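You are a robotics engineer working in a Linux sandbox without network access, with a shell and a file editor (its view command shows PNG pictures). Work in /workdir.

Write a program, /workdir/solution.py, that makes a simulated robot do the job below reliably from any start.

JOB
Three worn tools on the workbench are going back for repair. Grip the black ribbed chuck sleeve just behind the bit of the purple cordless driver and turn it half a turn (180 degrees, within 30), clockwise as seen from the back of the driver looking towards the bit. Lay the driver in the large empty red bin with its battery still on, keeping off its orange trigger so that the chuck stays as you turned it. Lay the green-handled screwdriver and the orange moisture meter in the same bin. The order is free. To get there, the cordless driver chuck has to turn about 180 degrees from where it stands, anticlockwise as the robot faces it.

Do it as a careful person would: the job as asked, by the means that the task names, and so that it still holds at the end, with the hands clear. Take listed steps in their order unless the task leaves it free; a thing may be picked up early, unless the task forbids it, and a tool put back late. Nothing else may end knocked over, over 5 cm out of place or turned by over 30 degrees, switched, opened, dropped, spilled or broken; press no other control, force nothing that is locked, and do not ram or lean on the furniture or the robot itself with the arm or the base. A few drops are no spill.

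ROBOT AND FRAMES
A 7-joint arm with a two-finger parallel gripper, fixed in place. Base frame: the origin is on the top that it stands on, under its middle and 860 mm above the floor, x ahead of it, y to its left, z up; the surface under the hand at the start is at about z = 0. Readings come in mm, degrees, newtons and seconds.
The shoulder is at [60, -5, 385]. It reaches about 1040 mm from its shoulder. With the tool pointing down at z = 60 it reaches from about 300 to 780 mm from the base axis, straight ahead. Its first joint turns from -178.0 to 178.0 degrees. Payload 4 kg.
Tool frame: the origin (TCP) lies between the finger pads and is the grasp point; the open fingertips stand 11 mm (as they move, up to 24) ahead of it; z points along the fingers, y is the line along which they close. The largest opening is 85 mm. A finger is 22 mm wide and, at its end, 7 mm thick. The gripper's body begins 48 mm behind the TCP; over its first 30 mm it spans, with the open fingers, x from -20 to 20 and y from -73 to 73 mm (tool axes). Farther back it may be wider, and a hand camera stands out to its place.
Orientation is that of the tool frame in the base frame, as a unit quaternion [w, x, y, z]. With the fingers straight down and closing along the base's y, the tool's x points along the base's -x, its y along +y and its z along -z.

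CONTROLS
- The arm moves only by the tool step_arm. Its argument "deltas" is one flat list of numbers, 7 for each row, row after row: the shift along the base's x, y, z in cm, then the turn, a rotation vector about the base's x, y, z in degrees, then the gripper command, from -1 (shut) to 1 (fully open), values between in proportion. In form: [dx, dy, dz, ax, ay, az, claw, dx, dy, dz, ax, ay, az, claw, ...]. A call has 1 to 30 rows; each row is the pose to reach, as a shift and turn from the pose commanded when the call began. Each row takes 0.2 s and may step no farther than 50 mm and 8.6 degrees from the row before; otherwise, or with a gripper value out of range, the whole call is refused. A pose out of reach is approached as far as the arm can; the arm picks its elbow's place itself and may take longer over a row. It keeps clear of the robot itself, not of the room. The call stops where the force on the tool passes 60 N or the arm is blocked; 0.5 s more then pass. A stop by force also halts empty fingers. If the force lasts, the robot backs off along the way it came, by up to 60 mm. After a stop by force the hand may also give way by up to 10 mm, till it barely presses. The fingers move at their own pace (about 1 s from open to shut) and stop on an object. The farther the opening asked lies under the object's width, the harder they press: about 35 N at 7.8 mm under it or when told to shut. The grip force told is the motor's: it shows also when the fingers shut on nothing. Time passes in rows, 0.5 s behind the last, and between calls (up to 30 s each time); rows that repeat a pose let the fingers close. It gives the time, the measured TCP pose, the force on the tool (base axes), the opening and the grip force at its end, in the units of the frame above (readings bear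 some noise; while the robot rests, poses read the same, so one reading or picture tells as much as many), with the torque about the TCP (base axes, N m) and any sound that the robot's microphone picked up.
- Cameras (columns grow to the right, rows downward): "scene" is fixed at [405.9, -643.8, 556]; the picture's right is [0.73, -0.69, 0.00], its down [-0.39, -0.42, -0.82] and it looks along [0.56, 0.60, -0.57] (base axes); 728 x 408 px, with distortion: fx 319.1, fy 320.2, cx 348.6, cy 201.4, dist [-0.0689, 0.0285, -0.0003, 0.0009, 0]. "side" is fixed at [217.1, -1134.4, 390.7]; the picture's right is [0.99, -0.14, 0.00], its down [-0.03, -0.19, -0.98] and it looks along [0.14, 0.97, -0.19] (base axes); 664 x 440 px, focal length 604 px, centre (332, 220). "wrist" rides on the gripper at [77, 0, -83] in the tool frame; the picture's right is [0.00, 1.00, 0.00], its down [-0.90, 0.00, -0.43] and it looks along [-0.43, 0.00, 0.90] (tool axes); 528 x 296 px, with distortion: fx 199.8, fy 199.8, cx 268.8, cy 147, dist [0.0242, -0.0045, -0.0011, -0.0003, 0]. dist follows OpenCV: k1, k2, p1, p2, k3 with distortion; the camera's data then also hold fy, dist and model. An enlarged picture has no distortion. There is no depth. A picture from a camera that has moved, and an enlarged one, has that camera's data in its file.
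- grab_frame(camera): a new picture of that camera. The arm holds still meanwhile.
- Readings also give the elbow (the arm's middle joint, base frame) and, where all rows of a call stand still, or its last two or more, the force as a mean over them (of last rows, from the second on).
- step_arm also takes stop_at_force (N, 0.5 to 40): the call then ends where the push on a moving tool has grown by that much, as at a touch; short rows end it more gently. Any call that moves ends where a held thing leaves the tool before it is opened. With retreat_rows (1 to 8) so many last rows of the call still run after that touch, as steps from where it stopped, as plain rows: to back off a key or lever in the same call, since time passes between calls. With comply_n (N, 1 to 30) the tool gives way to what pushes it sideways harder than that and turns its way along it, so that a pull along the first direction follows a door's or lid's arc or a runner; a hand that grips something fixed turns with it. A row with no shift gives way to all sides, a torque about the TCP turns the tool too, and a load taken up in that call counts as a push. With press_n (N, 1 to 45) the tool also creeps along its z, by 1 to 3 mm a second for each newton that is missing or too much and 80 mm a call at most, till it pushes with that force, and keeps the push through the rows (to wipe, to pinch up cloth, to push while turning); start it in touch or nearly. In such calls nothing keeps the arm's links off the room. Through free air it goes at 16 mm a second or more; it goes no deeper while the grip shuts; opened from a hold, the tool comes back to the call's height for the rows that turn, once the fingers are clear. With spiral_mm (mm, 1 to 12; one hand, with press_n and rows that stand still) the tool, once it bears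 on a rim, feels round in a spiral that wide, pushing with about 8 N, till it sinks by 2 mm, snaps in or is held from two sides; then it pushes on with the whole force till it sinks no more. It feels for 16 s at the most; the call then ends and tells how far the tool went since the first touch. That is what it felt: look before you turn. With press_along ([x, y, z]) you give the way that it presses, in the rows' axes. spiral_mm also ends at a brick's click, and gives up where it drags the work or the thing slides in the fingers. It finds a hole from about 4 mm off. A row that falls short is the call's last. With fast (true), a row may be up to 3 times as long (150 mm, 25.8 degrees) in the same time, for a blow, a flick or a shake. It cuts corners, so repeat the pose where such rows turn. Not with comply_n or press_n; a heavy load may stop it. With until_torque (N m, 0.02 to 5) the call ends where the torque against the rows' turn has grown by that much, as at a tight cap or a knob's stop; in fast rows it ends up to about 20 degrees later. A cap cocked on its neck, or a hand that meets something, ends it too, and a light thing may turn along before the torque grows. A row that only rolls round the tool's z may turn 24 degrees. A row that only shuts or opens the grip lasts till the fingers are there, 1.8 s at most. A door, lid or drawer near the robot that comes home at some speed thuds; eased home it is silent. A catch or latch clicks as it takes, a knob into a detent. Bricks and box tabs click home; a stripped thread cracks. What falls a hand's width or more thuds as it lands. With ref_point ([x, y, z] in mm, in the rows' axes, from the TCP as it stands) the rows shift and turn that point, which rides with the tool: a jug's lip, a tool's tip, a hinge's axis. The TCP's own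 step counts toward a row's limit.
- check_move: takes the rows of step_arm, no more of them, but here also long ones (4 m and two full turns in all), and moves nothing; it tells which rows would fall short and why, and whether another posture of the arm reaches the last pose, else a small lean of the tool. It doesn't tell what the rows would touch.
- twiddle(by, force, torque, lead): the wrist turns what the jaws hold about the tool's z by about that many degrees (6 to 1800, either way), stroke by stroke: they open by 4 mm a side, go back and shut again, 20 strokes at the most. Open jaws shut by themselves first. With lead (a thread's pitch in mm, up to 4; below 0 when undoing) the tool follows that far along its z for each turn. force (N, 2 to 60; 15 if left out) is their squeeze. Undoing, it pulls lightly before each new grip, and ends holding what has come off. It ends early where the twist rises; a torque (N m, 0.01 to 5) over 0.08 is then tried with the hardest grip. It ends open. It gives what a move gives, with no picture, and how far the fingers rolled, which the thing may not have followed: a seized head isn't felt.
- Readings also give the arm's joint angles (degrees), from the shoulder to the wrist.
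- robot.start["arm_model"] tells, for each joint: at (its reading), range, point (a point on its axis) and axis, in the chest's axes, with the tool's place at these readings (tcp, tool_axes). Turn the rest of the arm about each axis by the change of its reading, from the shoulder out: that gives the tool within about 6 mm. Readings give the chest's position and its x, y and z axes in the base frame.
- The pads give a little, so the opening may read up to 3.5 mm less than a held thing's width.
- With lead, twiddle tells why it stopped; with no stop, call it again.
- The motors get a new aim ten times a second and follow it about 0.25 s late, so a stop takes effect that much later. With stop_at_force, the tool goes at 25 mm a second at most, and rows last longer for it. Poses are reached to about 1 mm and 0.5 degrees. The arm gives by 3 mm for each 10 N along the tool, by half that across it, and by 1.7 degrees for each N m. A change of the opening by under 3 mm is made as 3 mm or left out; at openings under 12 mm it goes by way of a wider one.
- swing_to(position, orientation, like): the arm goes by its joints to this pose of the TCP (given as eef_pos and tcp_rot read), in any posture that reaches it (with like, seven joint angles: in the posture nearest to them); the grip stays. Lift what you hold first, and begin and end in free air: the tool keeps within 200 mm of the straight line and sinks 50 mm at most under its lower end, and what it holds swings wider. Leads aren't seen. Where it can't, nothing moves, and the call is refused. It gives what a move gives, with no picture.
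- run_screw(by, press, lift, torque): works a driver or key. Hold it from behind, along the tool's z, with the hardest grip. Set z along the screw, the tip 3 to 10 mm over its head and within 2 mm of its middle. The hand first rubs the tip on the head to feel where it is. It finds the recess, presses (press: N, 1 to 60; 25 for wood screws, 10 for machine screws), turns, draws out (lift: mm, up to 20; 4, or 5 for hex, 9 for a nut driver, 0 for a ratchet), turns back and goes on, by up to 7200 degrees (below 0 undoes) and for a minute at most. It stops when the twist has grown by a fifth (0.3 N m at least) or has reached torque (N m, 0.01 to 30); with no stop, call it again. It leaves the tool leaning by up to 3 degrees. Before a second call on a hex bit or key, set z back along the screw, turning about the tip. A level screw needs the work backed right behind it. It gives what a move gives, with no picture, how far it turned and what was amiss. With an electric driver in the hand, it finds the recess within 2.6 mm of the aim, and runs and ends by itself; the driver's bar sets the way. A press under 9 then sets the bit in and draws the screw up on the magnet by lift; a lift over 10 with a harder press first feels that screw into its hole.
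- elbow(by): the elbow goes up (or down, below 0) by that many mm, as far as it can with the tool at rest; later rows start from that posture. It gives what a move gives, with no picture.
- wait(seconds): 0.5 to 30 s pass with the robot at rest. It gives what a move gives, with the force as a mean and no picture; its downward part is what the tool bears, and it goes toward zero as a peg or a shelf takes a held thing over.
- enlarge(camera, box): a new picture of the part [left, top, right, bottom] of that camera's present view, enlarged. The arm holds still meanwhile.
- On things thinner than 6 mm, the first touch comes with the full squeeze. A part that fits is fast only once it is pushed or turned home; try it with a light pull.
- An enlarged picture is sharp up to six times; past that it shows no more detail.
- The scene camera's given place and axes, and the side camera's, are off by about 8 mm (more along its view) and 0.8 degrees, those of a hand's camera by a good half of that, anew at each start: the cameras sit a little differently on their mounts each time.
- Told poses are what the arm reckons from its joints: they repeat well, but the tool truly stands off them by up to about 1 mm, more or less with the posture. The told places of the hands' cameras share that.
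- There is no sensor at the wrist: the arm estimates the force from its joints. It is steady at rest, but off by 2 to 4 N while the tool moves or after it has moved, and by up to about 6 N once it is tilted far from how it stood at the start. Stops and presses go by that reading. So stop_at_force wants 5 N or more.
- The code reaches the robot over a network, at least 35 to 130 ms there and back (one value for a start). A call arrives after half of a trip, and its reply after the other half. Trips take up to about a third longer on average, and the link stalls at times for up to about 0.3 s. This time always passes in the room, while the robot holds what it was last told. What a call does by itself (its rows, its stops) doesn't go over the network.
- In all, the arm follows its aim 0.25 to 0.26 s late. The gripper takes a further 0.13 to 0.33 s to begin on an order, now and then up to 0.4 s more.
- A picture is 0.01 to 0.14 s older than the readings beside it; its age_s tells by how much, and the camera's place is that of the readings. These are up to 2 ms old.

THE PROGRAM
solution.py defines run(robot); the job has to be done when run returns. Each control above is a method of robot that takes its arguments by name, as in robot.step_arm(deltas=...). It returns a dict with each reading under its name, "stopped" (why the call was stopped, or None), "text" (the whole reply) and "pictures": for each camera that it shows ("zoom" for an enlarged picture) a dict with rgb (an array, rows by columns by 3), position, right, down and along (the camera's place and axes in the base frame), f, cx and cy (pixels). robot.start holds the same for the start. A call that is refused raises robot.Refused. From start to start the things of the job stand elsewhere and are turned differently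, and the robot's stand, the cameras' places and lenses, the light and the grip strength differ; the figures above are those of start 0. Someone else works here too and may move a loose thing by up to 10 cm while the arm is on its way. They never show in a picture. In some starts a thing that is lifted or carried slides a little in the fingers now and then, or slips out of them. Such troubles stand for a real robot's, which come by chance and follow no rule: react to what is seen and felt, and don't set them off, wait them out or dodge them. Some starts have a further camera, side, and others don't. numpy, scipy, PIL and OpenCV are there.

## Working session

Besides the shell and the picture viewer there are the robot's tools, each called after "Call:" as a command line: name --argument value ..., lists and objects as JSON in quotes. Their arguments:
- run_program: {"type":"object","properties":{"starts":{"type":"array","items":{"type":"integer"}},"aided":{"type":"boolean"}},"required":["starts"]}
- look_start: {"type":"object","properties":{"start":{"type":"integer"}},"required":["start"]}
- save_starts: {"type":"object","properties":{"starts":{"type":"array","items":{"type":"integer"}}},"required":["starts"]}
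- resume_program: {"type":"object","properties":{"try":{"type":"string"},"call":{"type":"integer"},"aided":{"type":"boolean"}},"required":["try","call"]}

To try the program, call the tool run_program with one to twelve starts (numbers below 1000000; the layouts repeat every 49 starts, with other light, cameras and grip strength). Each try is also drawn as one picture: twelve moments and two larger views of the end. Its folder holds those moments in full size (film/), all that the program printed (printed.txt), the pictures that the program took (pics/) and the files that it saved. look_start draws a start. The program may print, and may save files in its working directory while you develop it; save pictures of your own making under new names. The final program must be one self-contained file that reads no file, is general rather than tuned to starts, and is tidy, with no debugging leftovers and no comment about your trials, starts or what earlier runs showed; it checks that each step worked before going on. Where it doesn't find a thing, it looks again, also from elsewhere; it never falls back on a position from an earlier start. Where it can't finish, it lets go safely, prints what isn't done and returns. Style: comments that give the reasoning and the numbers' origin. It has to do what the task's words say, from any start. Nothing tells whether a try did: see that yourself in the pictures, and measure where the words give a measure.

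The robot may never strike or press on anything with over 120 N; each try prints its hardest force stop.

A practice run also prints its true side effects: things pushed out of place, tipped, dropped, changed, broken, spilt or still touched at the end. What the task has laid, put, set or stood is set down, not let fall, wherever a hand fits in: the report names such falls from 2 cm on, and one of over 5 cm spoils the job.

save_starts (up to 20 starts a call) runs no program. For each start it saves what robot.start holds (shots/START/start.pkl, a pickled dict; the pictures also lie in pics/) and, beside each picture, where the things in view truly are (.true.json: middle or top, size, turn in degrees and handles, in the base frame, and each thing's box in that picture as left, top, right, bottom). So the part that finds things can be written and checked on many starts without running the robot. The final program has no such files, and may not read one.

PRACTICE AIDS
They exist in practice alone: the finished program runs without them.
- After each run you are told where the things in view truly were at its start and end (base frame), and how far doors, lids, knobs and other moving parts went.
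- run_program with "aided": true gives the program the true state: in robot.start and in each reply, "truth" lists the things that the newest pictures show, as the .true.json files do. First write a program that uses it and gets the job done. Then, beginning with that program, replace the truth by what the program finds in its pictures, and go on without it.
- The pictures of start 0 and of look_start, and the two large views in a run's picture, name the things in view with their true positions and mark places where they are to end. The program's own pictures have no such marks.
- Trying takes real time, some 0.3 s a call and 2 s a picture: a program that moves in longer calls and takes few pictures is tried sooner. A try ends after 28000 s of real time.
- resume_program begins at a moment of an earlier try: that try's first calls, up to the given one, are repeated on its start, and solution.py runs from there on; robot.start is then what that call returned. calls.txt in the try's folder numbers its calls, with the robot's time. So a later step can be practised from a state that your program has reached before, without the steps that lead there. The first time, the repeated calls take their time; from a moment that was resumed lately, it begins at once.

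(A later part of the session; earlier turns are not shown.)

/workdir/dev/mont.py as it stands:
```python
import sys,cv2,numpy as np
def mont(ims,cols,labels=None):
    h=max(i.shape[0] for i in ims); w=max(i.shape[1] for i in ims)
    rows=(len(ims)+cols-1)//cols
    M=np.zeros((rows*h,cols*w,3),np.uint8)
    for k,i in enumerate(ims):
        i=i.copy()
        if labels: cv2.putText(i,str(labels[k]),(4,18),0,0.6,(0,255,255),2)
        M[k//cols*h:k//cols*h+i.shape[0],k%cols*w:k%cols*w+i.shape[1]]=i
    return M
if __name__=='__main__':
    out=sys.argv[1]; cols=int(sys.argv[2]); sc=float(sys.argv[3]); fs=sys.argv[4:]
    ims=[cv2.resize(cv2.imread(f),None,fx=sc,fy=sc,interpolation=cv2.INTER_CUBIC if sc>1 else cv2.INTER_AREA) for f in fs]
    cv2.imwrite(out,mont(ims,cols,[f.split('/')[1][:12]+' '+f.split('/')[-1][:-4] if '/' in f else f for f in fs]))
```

View /workdir/dev/m1.png

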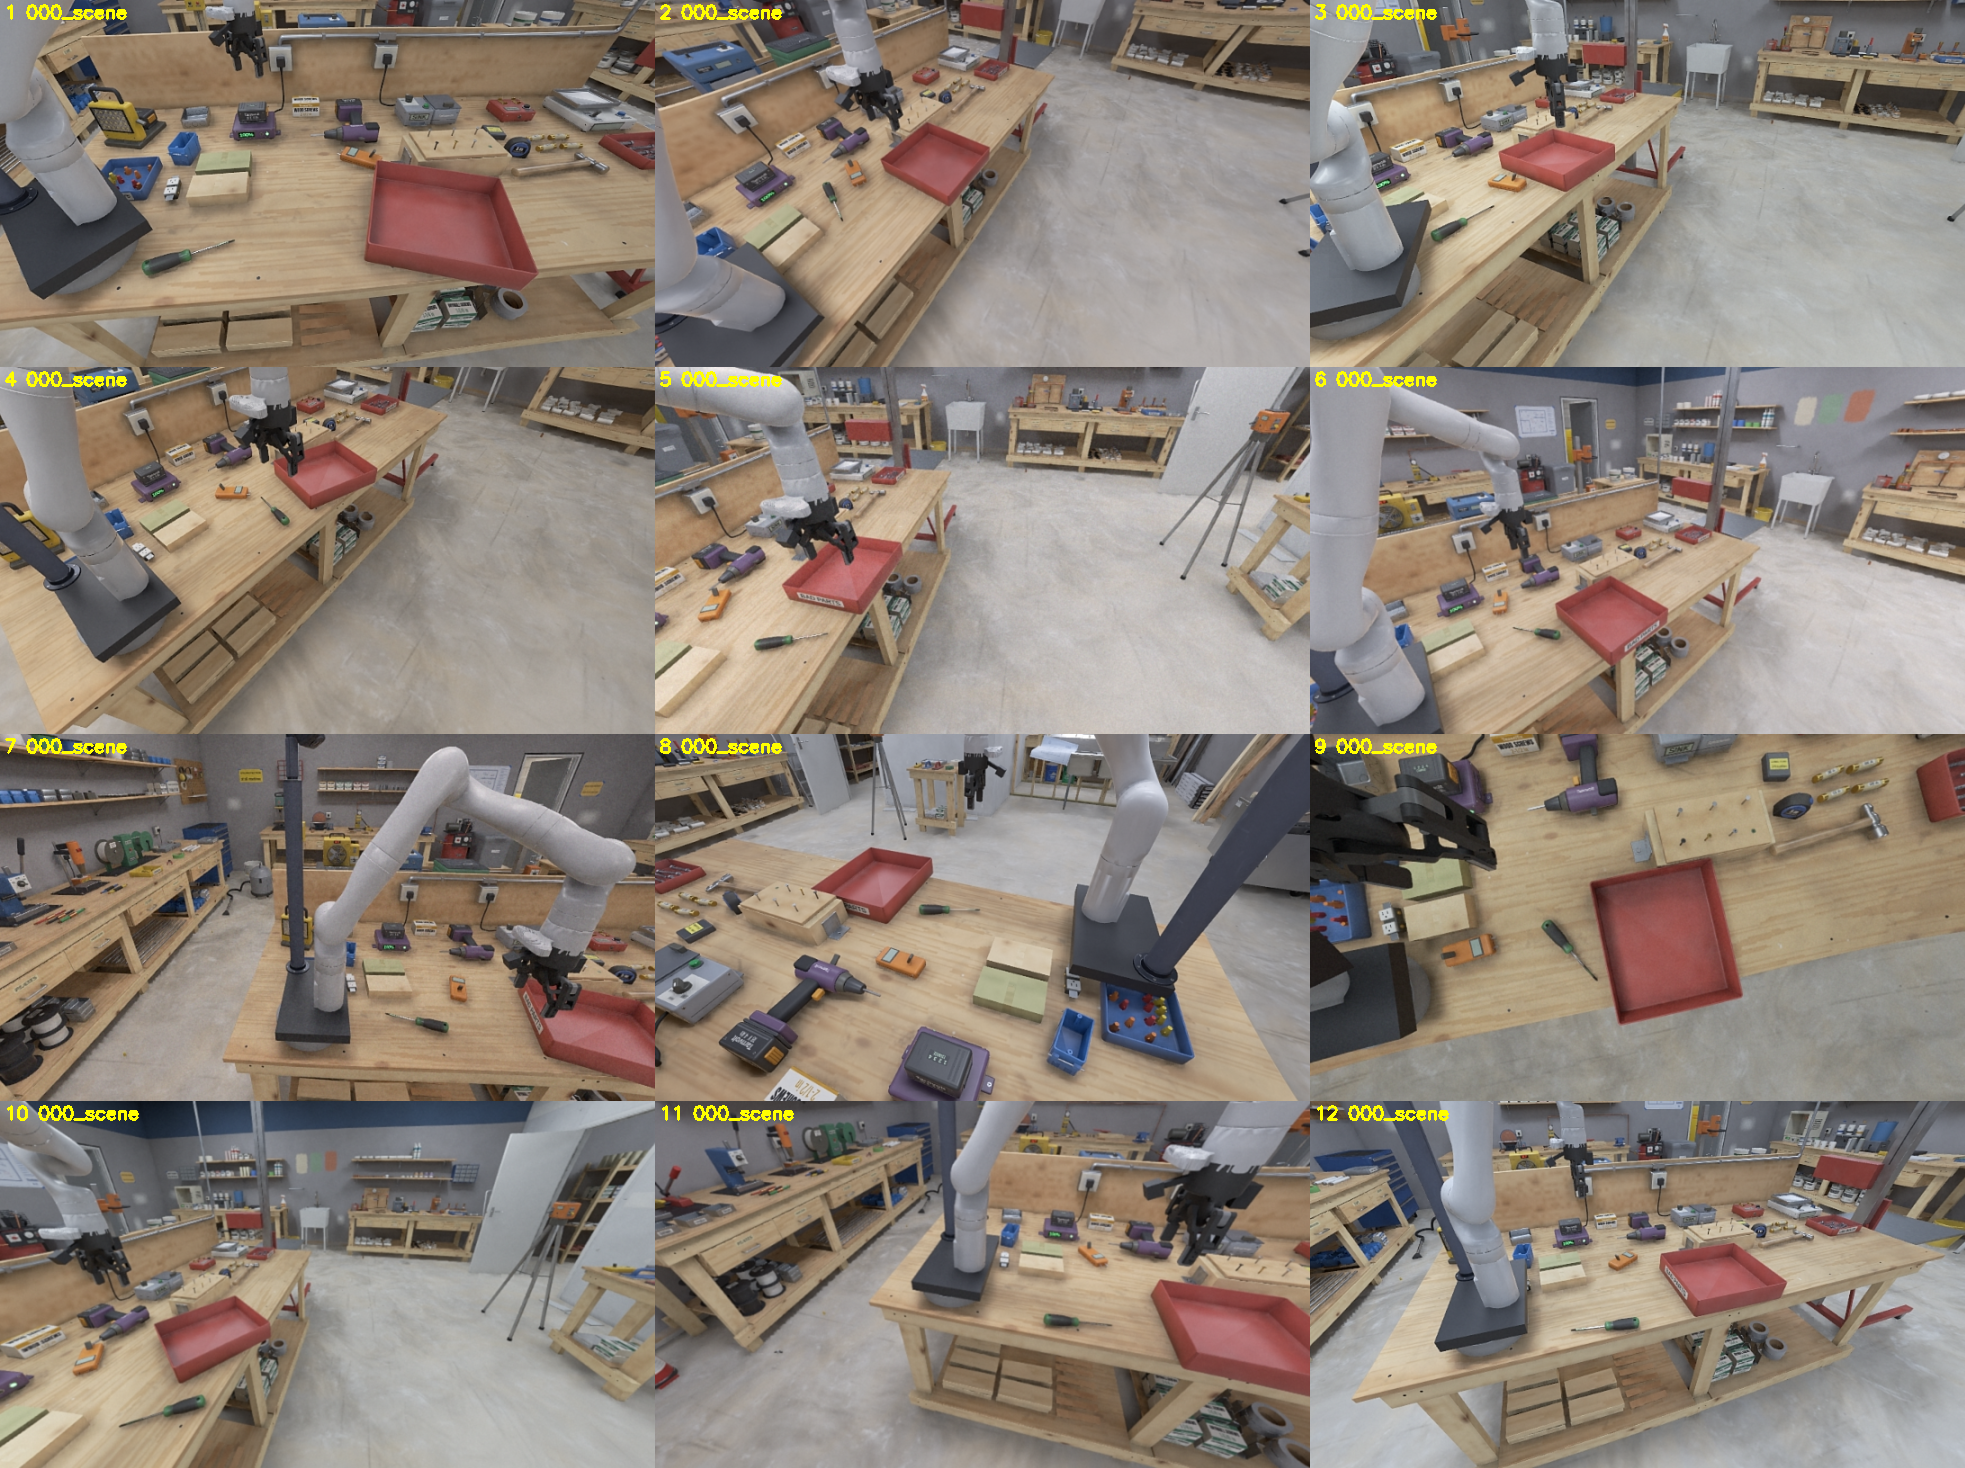

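View /workdir/dev/m2.png

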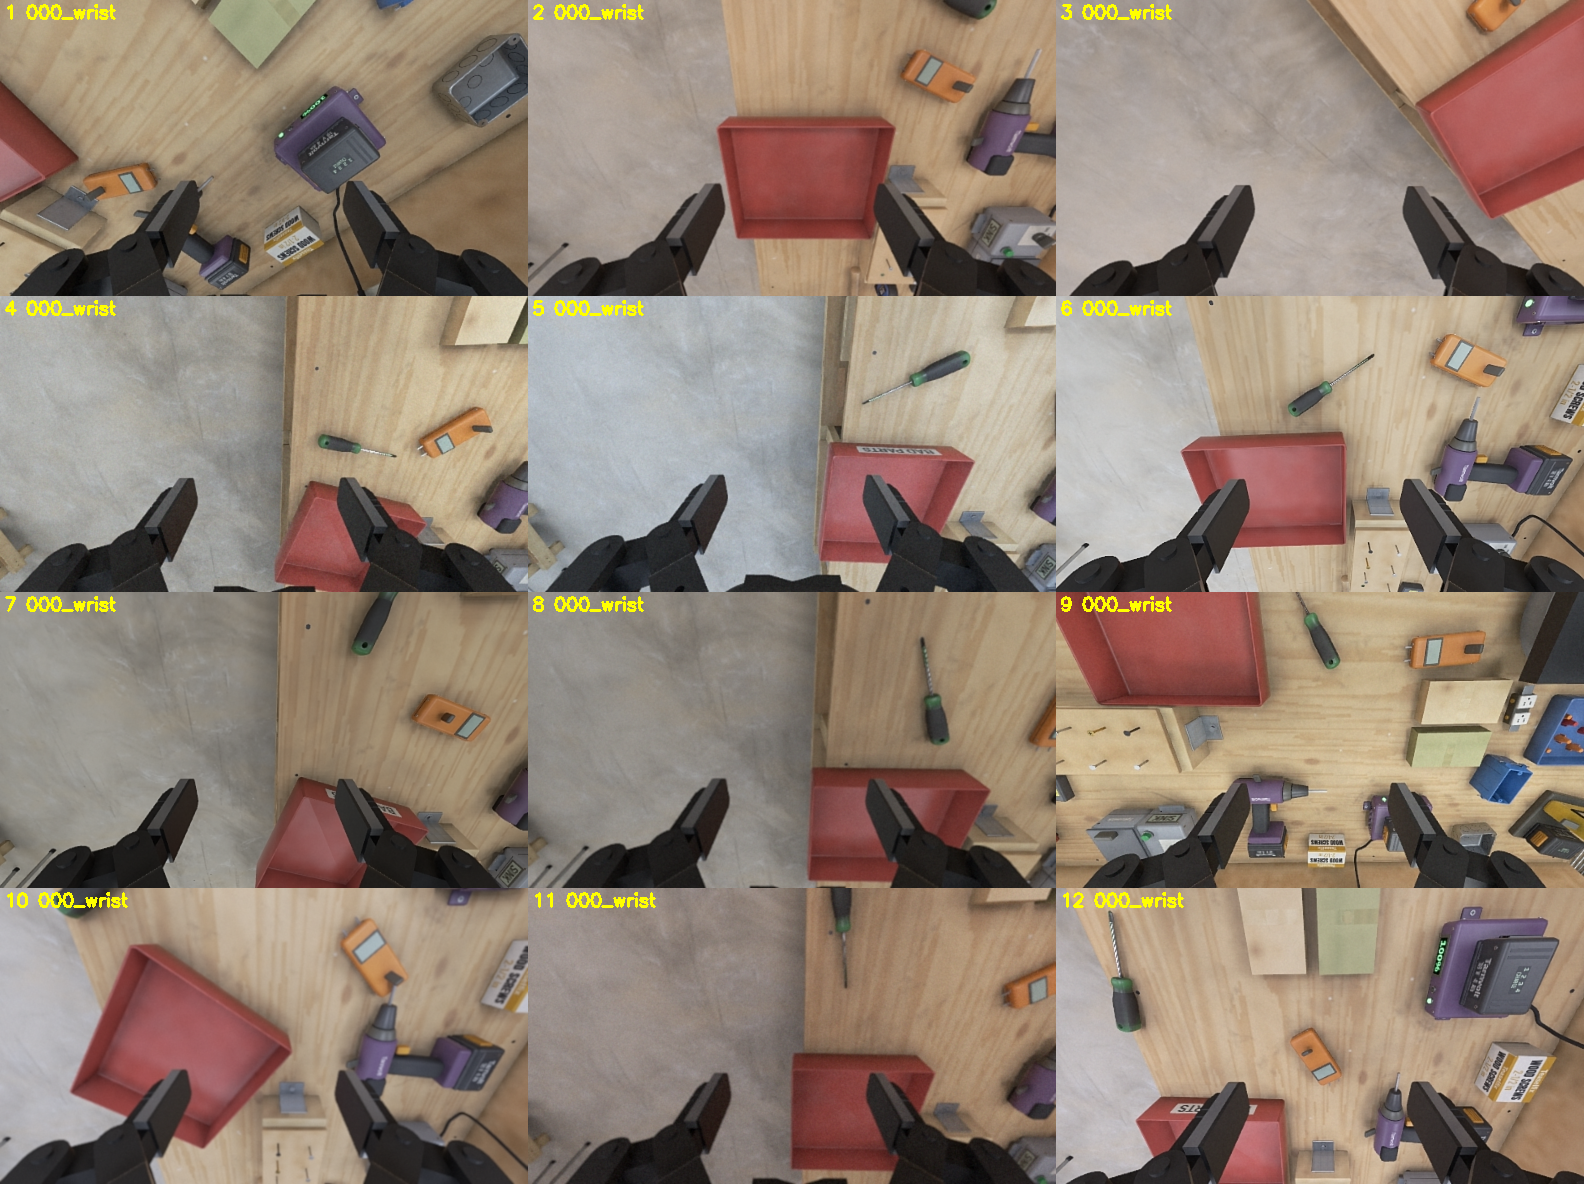

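```bash
cd /workdir; cat > dev/base.py <<'E'
import numpy as np, cv2, os, sys, pickle, time
from scipy.spatial.transform import Rotation as Rot
def qR(q): return Rot.from_quat([q[1],q[2],q[3],q[0]]).as_matrix()
def Rq(R):
    q=Rot.from_matrix(R).as_quat(); return [float(q[3]),float(q[0]),float(q[1]),float(q[2])]
def rv(a,deg): a=np.array(a,float); return Rot.from_rotvec(a/np.linalg.norm(a)*np.radians(deg)).as_matrix()
DOWN=np.diag([-1.,1,-1])
def down(yaw): return rv([0,0,1],yaw)@DOWN
class A:
    def __init__(s,robot):
        s.r=robot; s.last=robot.start; s.sync(); s.g=1.0; s.n=0
    def sync(s):
        s.p=np.array(s.last['eef_pos'],float); s.R=qR(s.last['tcp_rot'])
    def go(s,poses,g=None,mm=40,deg=7,hold=1,**kw):
        if g is not None: s.g=g
        pts=[]; p0,R0=s.p,s.R
        for p,R in poses:
            p=np.array(p,float); w=Rot.from_matrix(R@R0.T).as_rotvec()
            n=max(1,int(np.ceil(max(np.linalg.norm(p-p0)/mm,np.degrees(np.linalg.norm(w))/deg))))
            for k in range(1,n+1): pts.append((p0+(p-p0)*k/n,Rot.from_rotvec(w*k/n).as_matrix()@R0))
            p0,R0=p,R
        pts+= [pts[-1]]*hold
        for i in range(0,len(pts),30):
            d=[]
            for p,R in pts[i:i+30]:
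                d+=list((p-s.p)/10)+list(np.degrees(Rot.from_matrix(R@s.R.T).as_rotvec()))+[s.g]
            s.last=s.r.step_arm(deltas=[float(v) for v in d],**kw)
            if s.last['stopped']:
                print('STOP',s.last['stopped']); s.sync(); return False
            s.p,s.R=pts[i:i+30][-1]
        return True
    def show(s,tag=''):
        L=s.last; print(tag,'t',L['time'],'p',L['eef_pos'],'err',np.round(np.array(L['eef_pos'])-s.p,1),'F',L['wrist_force'],'M',L['moment'],'gap',L['finger_gap'],L['grasp_force'],'q',L['joint angles'])
    def cam_at(s,target,dist,yaw,pitch=0):
        # camera looks at target; pitch 0 = straight down
        R=down(yaw)@rv([0,1,0],25.5-pitch)
        al=R@np.array([-0.43,0,0.903])
        return np.array(target)-al*dist-R@np.array([77,0,-83.]),R
E
cat > dev/e1.py <<'E'
def run(robot):
    print(os.getcwd(), os.listdir('.'), os.path.exists('/workdir/dev'), sys.version, [m for m in dir(robot) if m[0]!='_'])
    a=A(robot)
    r=robot.grab_frame(camera='wrist'); print(r['text'], r.keys())
    for tgt,dist,yaw,pitch in [([620,450,34],330,30,0),([560,400,34],200,0,0),([560,400,34],200,0,45),([620,440,34],250,70,50),([608,275,14],220,0,0),([608,275,14],220,0,50),([290,-85,14],240,0,0)]:
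        p,R=a.cam_at(tgt,dist,yaw,pitch)
        a.go([(p,R)]); a.show(); print(a.last['text'], list(a.last['pictures']))
        robot.grab_frame(camera='wrist')
        r=robot.enlarge(camera='wrist',box=[170,70,370,220])
        print(r['text'],{k:(v if k!='rgb' else v.shape) for k,v in r['pictures']['zoom'].items()})
    r=robot.enlarge(camera='wrist',box=[0,0,528,296])
    print(r['text'],{k:(v if k!='rgb' else v.shape) for k,v in r['pictures']['zoom'].items()})
    r=robot.check_move(deltas=[60,0,0,0,0,0,1]); print(r)
E
cat dev/base.py dev/e1.py > solution.py
```

```text
(no output)
```

Call:
run_program --starts '[0]' --aided true

```text
start 0: the program ran to its end; ended at 23 s after 24 calls; force stops 0; side effects: none; picture: runs/004_start0/film.png
truly, at the start (base frame, mm): cordless driver chuck middle [537.0, 400.0, 34.0], turned to -0.0 degrees (shut 0.0, open 360.0); cross screwdriver middle [290.0, -85.0, 15.0], turned 23.0 degrees; bad parts bin top [772.0, -6.0, 4.0], turned 172.0 degrees; cordless driver middle [635.0, 467.0, 34.0], turned 180.0 degrees; moisture meter middle [608.0, 275.0, 14.0], turned -115.0 degrees; moisture meter power switch middle [571.0, 292.0, 44.0], turned to -0.0 degrees (shut 0.0, open 50.0); pine block middle [190.0, 170.0, 19.0], turned 1.0 degrees; cordless driver direction switch middle [640.0, 354.0, 40.0], turned to 0.0 degrees (shut 0.0, open 50.0); treated block middle [190.0, 280.0, 19.0], turned 1.0 degrees; cordless driver trigger middle [610.0, 449.0, 34.0], slid to -0.0 (shut 0.0, open 8.0); battery pack middle [270.0, 500.0, 84.0], turned 0.0 degrees; black screw middle [820.0, 205.0, 102.0], slid to 0.0 (shut 0.0, open 25.0)
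truly, at the end (base frame, mm): cordless driver chuck middle [537.0, 400.0, 34.0], turned to -0.0 degrees (shut 0.0, open 360.0); cross screwdriver middle [290.0, -85.0, 15.0], turned 23.0 degrees; bad parts bin top [772.0, -6.0, 4.0], turned 172.0 degrees; cordless driver middle [635.0, 467.0, 34.0], turned 180.0 degrees; moisture meter middle [608.0, 275.0, 14.0], turned -115.0 degrees; pine block middle [190.0, 170.0, 19.0], turned 1.0 degrees
truly, parts that move: cordless driver chuck turns from 0 (shut) to 360 (open) degrees: -0 at the start, -0 to -0 on the way, -0 at the end; moisture meter power switch turns from 0 (shut) to 50 (open) degrees: -0 at the start, -0 to -0 on the way, -0 at the end; cordless driver direction switch turns from 0 (shut) to 50 (open) degrees: 0 at the start, 0 to 0 on the way, 0 at the end; cordless driver trigger slides from 0 (shut) to 8 (open) mm: -0 at the start, -0 to -0 on the way, -0 at the end; black screw slides from 0 (shut) to 25 (open) mm: 0 at the start, 0 to 0 on the way, 0 at the end; first nail slides from 0 (shut) to 25 (open) mm: 0 at the start, 0 to 0 on the way, 0 at the end; label printer text dial turns from 0 (shut) to 120 (open) degrees: 0 at the start, 0 to 0 on the way, 0 at the end; brass screw slides from 0 (shut) to 25 (open) mm: 0 at the start, 0 to 0 on the way, 0 at the end
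'rgb': (296, 528, 3)}
 t 22.3 p [245.3, -193.4, 161.0] err [ -78.6 -108.4   15. ] F [-0.5, 1.4, 1.2] M [-0.32, 0.14, -0.13] gap 85.2 0.0 q [6.7, 46.4, 64.8, 127.4, 140.6, -49.4, 73.8]
time: 22.3
eef_pos: [245.3, -193.4, 161.0]
tcp_rot: [-0.143, 0.096, 0.985, 0.0]
wrist_force: [-0.5, 1.4, 1.2]
moment: [-0.32, 0.14, -0.13]
finger_gap: 85.2
grasp_force: 0.0
joint angles: [6.7, 46.4, 64.8, 127.4, 140.6, -49.4, 73.8]
elbow: [368.1, 26.9, 671.1]
joints allow a turn about the tool's z of: [290.0, -140.0]
chest position: [-0.1, -0.1, 384.6]
chest axes: [[1.0, 0.0, 0.0], [0.0, 1.0, 0.0], [0.0, 0.0, 1.0]] []
1.98 times; it has an f, cx and cy of its own {'position': array([ 196.6, -180.1,  262.4]), 'right': array([ 0.1878,  0.9818, -0.0285]), 'down': array([ 0.9709, -0.1811,  0.1571]), 'along': array([ 0.1491, -0.0571, -0.9871]), 'f': 395.9, 'cx': 261.5, 'cy': 151.7, 'age_s': 0.041, 'rgb': (296, 528, 3)}
1.01 times; it has an f, cx and cy of its own {'position': array([ 196.6, -180.1,  262.3]), 'right': array([ 0.1877,  0.9818, -0.0285]), 'down': array([ 0.9709, -0.181 ,  0.1571]), 'along': array([ 0.1491, -0.0572, -0.9871]), 'f': 202.3, 'cx': 267.6, 'cy': 146.6, 'age_s': 0.045, 'rgb': (296, 528, 3)}
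{'stopped': None, 'text': 'would fall short: row 1 (row 1: joint 4 at its end (1 is at the shoulder); short by 167.0 mm and 0.0 degrees; no clear posture reaches the last pose from here)', 'would fall short': 'row 1 (row 1: joint 4 at its end (1 is at the shoulder); short by 167.0 mm and 0.0 degrees; no clear posture reaches the last pose from here)', 'truth': [{'name': 'cordless driver chuck', 'centre': [537.0, 400.0, 34.0], 'moves': 'turns', 'axis': [-1.0, 0.0, 0.0], 'pivot': [550.0, 400.0, 34.0], 'now': -0.0, 'shut_open': [0.0, 360.0]}, {'name': 'cross screwdriver', 'centre': [290.0, -85.0, 15.0], 'size': [204.0, 34.0, 31.0], 'yaw': 23.0, 'tilt': 0, 'foot_top_z': [0.0, 31.0], 'handles': [[238.0, -107.0, 15.0]]}, {'name': 'bad parts bin', 'top': [772.0, -6.0, 4.0], 'size': [280.0, 320.0], 'yaw': 172.0}, {'name': 'cordless driver', 'centre': [635.0, 467.0, 34.0], 'size': [150.0, 68.0, 194.0], 'yaw': 180.0, 'tilt': 90, 'foot_top_z': [0.0, 68.0], 'handles': [[649.0, 485.0, 34.0]]}, {'name': 'moisture meter', 'centre': [608.0, 275.0, 14.0], 'size': [56.0, 143.0, 28.0], 'yaw': -115.0, 'tilt': 0, 'foot_top_z': [0.0, 28.0]}, {'name': 'pine block', 'centre': [190.0, 170.0, 19.0], 'size': [160.0, 89.0, 38.0], 'yaw': 1.0, 'tilt': 0, 'foot_top_z': [0.0, 38.0]}], 'pictures': {}}
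```

```bash
cd /workdir; ls runs/004_start0 runs/004_start0/pics; cat runs/004_start0/calls.txt; cut -c1-400 runs/004_start0/printed.txt | grep -v '^chest' | head -120; python3 dev/mont.py dev/m1.png 2 1.8 $(ls runs/004_start0/pics/*zoom.png | head -6)
```

```text
runs/004_start0:
calls.txt
film
film.png
pics
printed.txt
solution.py

runs/004_start0/pics:
000_scene.json
000_scene.png
000_side.json
000_side.png
000_wrist.json
000_wrist.png
001_wrist.json
001_wrist.png
003_wrist.json
003_wrist.png
004_zoom.json
004_zoom.png
007_wrist.json
007_wrist.png
008_zoom.json
008_zoom.png
010_wrist.json
010_wrist.png
011_zoom.json
011_zoom.png
014_wrist.json
014_wrist.png
015_zoom.json
015_zoom.png
017_wrist.json
017_wrist.png
018_zoom.json
018_zoom.png
021_wrist.json
021_wrist.png
022_zoom.json
022_zoom.png
025_wrist.json
025_wrist.png
026_zoom.json
026_zoom.png
027_zoom.json
027_zoom.png
1 0.1 s grab_frame
2 2.9 s step_arm
3 3.0 s grab_frame
4 3.0 s enlarge
5 5.2 s step_arm
6 5.2 s grab_frame
7 5.3 s enlarge
8 7.9 s step_arm
9 7.9 s grab_frame
10 8.0 s enlarge
11 11.0 s step_arm
12 11.1 s grab_frame
13 11.1 s enlarge
14 14.5 s step_arm
15 14.6 s grab_frame
16 14.7 s enlarge
17 17.2 s step_arm
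18 17.2 s grab_frame
19 17.3 s enlarge
20 22.3 s step_arm
21 22.3 s grab_frame
22 22.4 s enlarge
23 22.5 s enlarge
24 22.6 s check_move
/workdir/runs/004_start0 ['.link', 'solution.py', 'printed.txt', 'pics'] True 3.13.15 (main, Aug  5 2026, 12:25:43) [GCC 15.3.0] ['Refused', 'start']
taken dict_keys(['stopped', 'text', 'taken', 'truth', 'pictures'])
 t 2.9 p [571.1, 358.8, 271.0] err [ -78.3 -108.2   15. ] F [-0.1, 1.8, -1.1] M [-0.2, 0.12, 0.02] gap 85.2 0.1 q [31.7, 72.8, -32.2, 8.8, 27.2, 115.4, 161.1]
time: 2.9
eef_pos: [571.1, 358.8, 271.0]
tcp_rot: [-0.136, -0.161, 0.977, -0.035]
wrist_force: [-0.1, 1.8, -1.1]
moment: [-0.2, 0.12, 0.02]
finger_gap: 85.2
grasp_force: 0.1
joint angles: [31.7, 72.8, -32.2, 8.8, 27.2, 115.4, 161.1]
elbow: [405.1, 205.0, 512.0]
out of reach, approached as far as the arm can: row 7 (row 7: joint 6 at its end (1 is at the shoulder); short by 23.0 mm and 2.0 degrees)
joints allow a turn about the tool's z of: [330.0, -10.0]
1.98 times; it has an f, cx and cy of its own {'position': array([522.4, 345.8, 371.7]), 'right': array([-0.3255,  0.9452, -0.0245]), 'down': array([0.9317, 0.3251, 0.1621]), 'along': array([ 0.1612,  0.03  , -0.9864]), 'f': 395.9, 'cx': 261.5, 'cy': 151.7, 'age_s': 0.032, 'rgb': (296, 528, 3)}
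 t 5.2 p [515.7, 291.7, 141.1] err [ -78.2 -108.3   15.1] F [-0.2, 1.2, 0.4] M [-0.21, 0.26, 0.07] gap 85.2 0.0 q [13.0, 61.6, -32.4, 66.3, 18.8, 71.5, 127.2]
time: 5.2
eef_pos: [515.7, 291.7, 141.1]
tcp_rot: [-0.144, 0.097, 0.985, 0.0]
wrist_force: [-0.2, 1.2, 0.4]
moment: [-0.21, 0.26, 0.07]
finger_gap: 85.2
grasp_force: 0.0
joint angles: [13.0, 61.6, -32.4, 66.3, 18.8, 71.5, 127.2]
elbow: [419.8, 77.0, 587.9]
joints allow a turn about the tool's z of: [350.0, -70.0]
1.98 times; it has an f, cx and cy of its own {'position': array([467.2, 305.1, 242.5]), 'right': array([ 0.1903,  0.9813, -0.0289]), 'down': array([ 0.9707, -0.1837,  0.1547]), 'along': array([ 0.1465, -0.0575, -0.9875]), 'f': 395.9, 'cx': 261.5, 'cy': 151.7, 'age_s': 0.038, 'rgb': (296, 528, 3)}
 t 7.9 p [439.9, 292.0, 137.8] err [ -79.  -108.    14.8] F [-0.8, 1.1, -1.3] M [-0.15, -0.18, -0.26] gap 85.2 0.1 q [75.1, 43.8, 34.6, 123.1, 54.9, -2.0, 61.7]
time: 7.9
eef_pos: [439.9, 292.0, 137.8]
tcp_rot: [0.246, 0.088, 0.965, 0.036]
wrist_force: [-0.8, 1.1, -1.3]
moment: [-0.15, -0.18, -0.26]
finger_gap: 85.2
grasp_force: 0.1
joint angles: [75.1, 43.8, 34.6, 123.1, 54.9, -2.0, 61.7]
elbow: [142.0, 281.9, 686.1]
joints allow a turn about the tool's z of: [360.0, -150.0]
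1.98 times; it has an f, cx and cy of its own {'position': array([333.7, 305.2, 174.4]), 'right': array([0.1513, 0.982 , 0.1122]), 'down': array([ 0.5735, -0.1797,  0.7993]), 'along': array([ 0.8051, -0.0566, -0.5905]), 'f': 395.9, 'cx': 261.5, 'cy': 151.7, 'age_s': 0.047, 'rgb': (296, 528, 3)}
 t 11.0 p [511.7, 250.2, 165.7] err [ -78.6 -108.1   14.5] F [-2.0, 0.0, 1.5] M [-0.07, 0.16, -0.15] gap 85.2 0.0 q [46.8, 51.6, 53.6, 115.1, 87.0, -66.9, 121.3]
time: 11.0
eef_pos: [511.7, 250.2, 165.7]
tcp_rot: [0.213, -0.475, 0.831, 0.197]
wrist_force: [-2.0, 0.0, 1.5]
moment: [-0.07, 0.16, -0.15]
finger_gap: 85.2
grasp_force: 0.0
joint angles: [46.8, 51.6, 53.6, 115.1, 87.0, -66.9, 121.3]
elbow: [293.9, 237.0, 641.9]
joints allow a turn about the tool's z of: [290.0, -50.0]
1.98 times; it has an f, cx and cy of its own {'position': array([462.6, 152.9, 192.9]), 'right': array([-0.8735,  0.4701,  0.1268]), 'down': array([0.3424, 0.4078, 0.8464]), 'along': array([ 0.3462,  0.7828, -0.5172]), 'f': 395.9, 'cx': 261.5, 'cy': 151.7, 'age_s': 0.023, 'rgb': (296, 528, 3)}
 t 14.5 p [563.1, 166.1, 139.7] err [ -78.8 -108.9   13.7] F [-0.5, 0.4, -1.9] M [-0.12, 0.07, -0.07] gap 85.2 0.1 q [42.0, 71.0, 66.8, 69.3, 120.8, -92.2, 8.6]
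time: 14.5
eef_pos: [563.1, 166.1, 139.7]
tcp_rot: [-0.142, 0.096, 0.985, -0.001]
wrist_force: [-0.5, 0.4, -1.9]
moment: [-0.12, 0.07, -0.07]
finger_gap: 85.2
grasp_force: 0.1
joint angles: [42.0, 71.0, 66.8, 69.3, 120.8, -92.2, 8.6]
elbow: [362.7, 261.0, 515.8]
joints allow a turn about the tool's z of: [190.0, -200.0]
1.98 times; it has an f, cx and cy of its own {'position': array([514. , 179.7, 241.3]), 'right': array([ 0.1877,  0.9818, -0.0291]), 'down': array([ 0.9703, -0.1806,  0.1612]), 'along': array([ 0.1531, -0.0584, -0.9865]), 'f': 395.9, 'cx': 261.5, 'cy': 151.7, 'age_s': 0.035, 'rgb': (296, 528, 3)}
 t 17.2 p [465.6, 166.5, 126.9] err [ -78.4 -108.5   15. ] F [-3.0, 0.6, -0.3] M [0.01, -0.25, -0.1] gap 85.2 0.0 q [81.8, 73.3, 77.8, 139.5, 56.9, -55.6, 61.9]
time: 17.2
eef_pos: [465.6, 166.5, 126.9]
tcp_rot: [0.289, 0.087, 0.953, 0.04]
wrist_force: [-3.0, 0.6, -0.3]
moment: [0.01, -0.25, -0.1]
finger_gap: 85.2
grasp_force: 0.0
joint angles: [81.8, 73.3, 77.8, 139.5, 56.9, -55.6, 61.9]
elbow: [128.0, 398.9, 499.9]
joints allow a turn about the tool's z of: [360.0, -150.0]
1.98 times; it has an f, cx and cy of its own {'position': array([356.5, 180. , 154. ]), 'right': array([0.1407, 0.9819, 0.1267]), 'down': array([ 0.5001, -0.181 ,  0.8468]), 'along': array([ 0.8544, -0.0559, -0.5166]), 'f': 395.9, 'cx': 261.5, 'cy': 151.7, 'age_s': 0.03, 'rgb': (296, 528, 3)}
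 t 22.3 p [245.3, -193.4, 161.0] err [ -78.6 -108.4   15. ] F [-0.5, 1.4, 1.2] M [-0.32, 0.14, -0.13] gap 85.2 0.0 q [6.7, 46.4, 64.8, 127.4, 140.6, -49.4, 73.8]
time: 22.3
eef_pos: [245.3, -193.4, 161.0]
tcp_rot: [-0.143, 0.096, 0.985, 0.0]
wrist_force: [-0.5, 1.4, 1.2]
moment: [-0.32, 0.14, -0.13]
finger_gap: 85.2
grasp_force: 0.0
joint angles: [6.7, 46.4, 64.8, 127.4, 140.6, -49.4, 73.8]
elbow: [368.1, 26.9, 671.1]
joints allow a turn about the tool's z of: [290.0, -140.0]
1.98 times; it has an f, cx and cy of its own {'position': array([ 196.6, -180.1,  262.4]), 'right': array([ 0.1878,  0.9818, -0.0285]), 'down': array([ 0.9709, -0.1811,  0.1571]), 'along': array([ 0.1491, -0.0571, -0.9871]), 'f': 395.9, 'cx': 261.5, 'cy': 151.7, 'age_s': 0.041, 'rgb': (296, 528, 3)}
1.01 times; it has an f, cx and cy of its own {'position': array([ 196.6, -180.1,  262.3]), 'right': array([ 0.1877,  0.9818, -0.0285]), 'down': array([ 0.9709, -0.181 ,  0.1571]), 'along': array([ 0.1491, -0.0572, -0.9871]), 'f': 202.3, 'cx': 267.6, 'cy': 146.6, 'age_s': 0.045, 'rgb': (296, 528, 3)}
{'stopped': None, 'text': 'would fall short: row 1 (row 1: joint 4 at its end (1 is at the shoulder); short by 167.0 mm and 0.0 degrees; no clear posture reaches the last pose from here)', 'would fall short': 'row 1 (row 1: joint 4 at its end (1 is at the shoulder); short by 167.0 mm and 0.0 degrees; no clear posture reaches the last pose from here)', 'truth': [{'name': 'cordless driver chuck', 'c
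```

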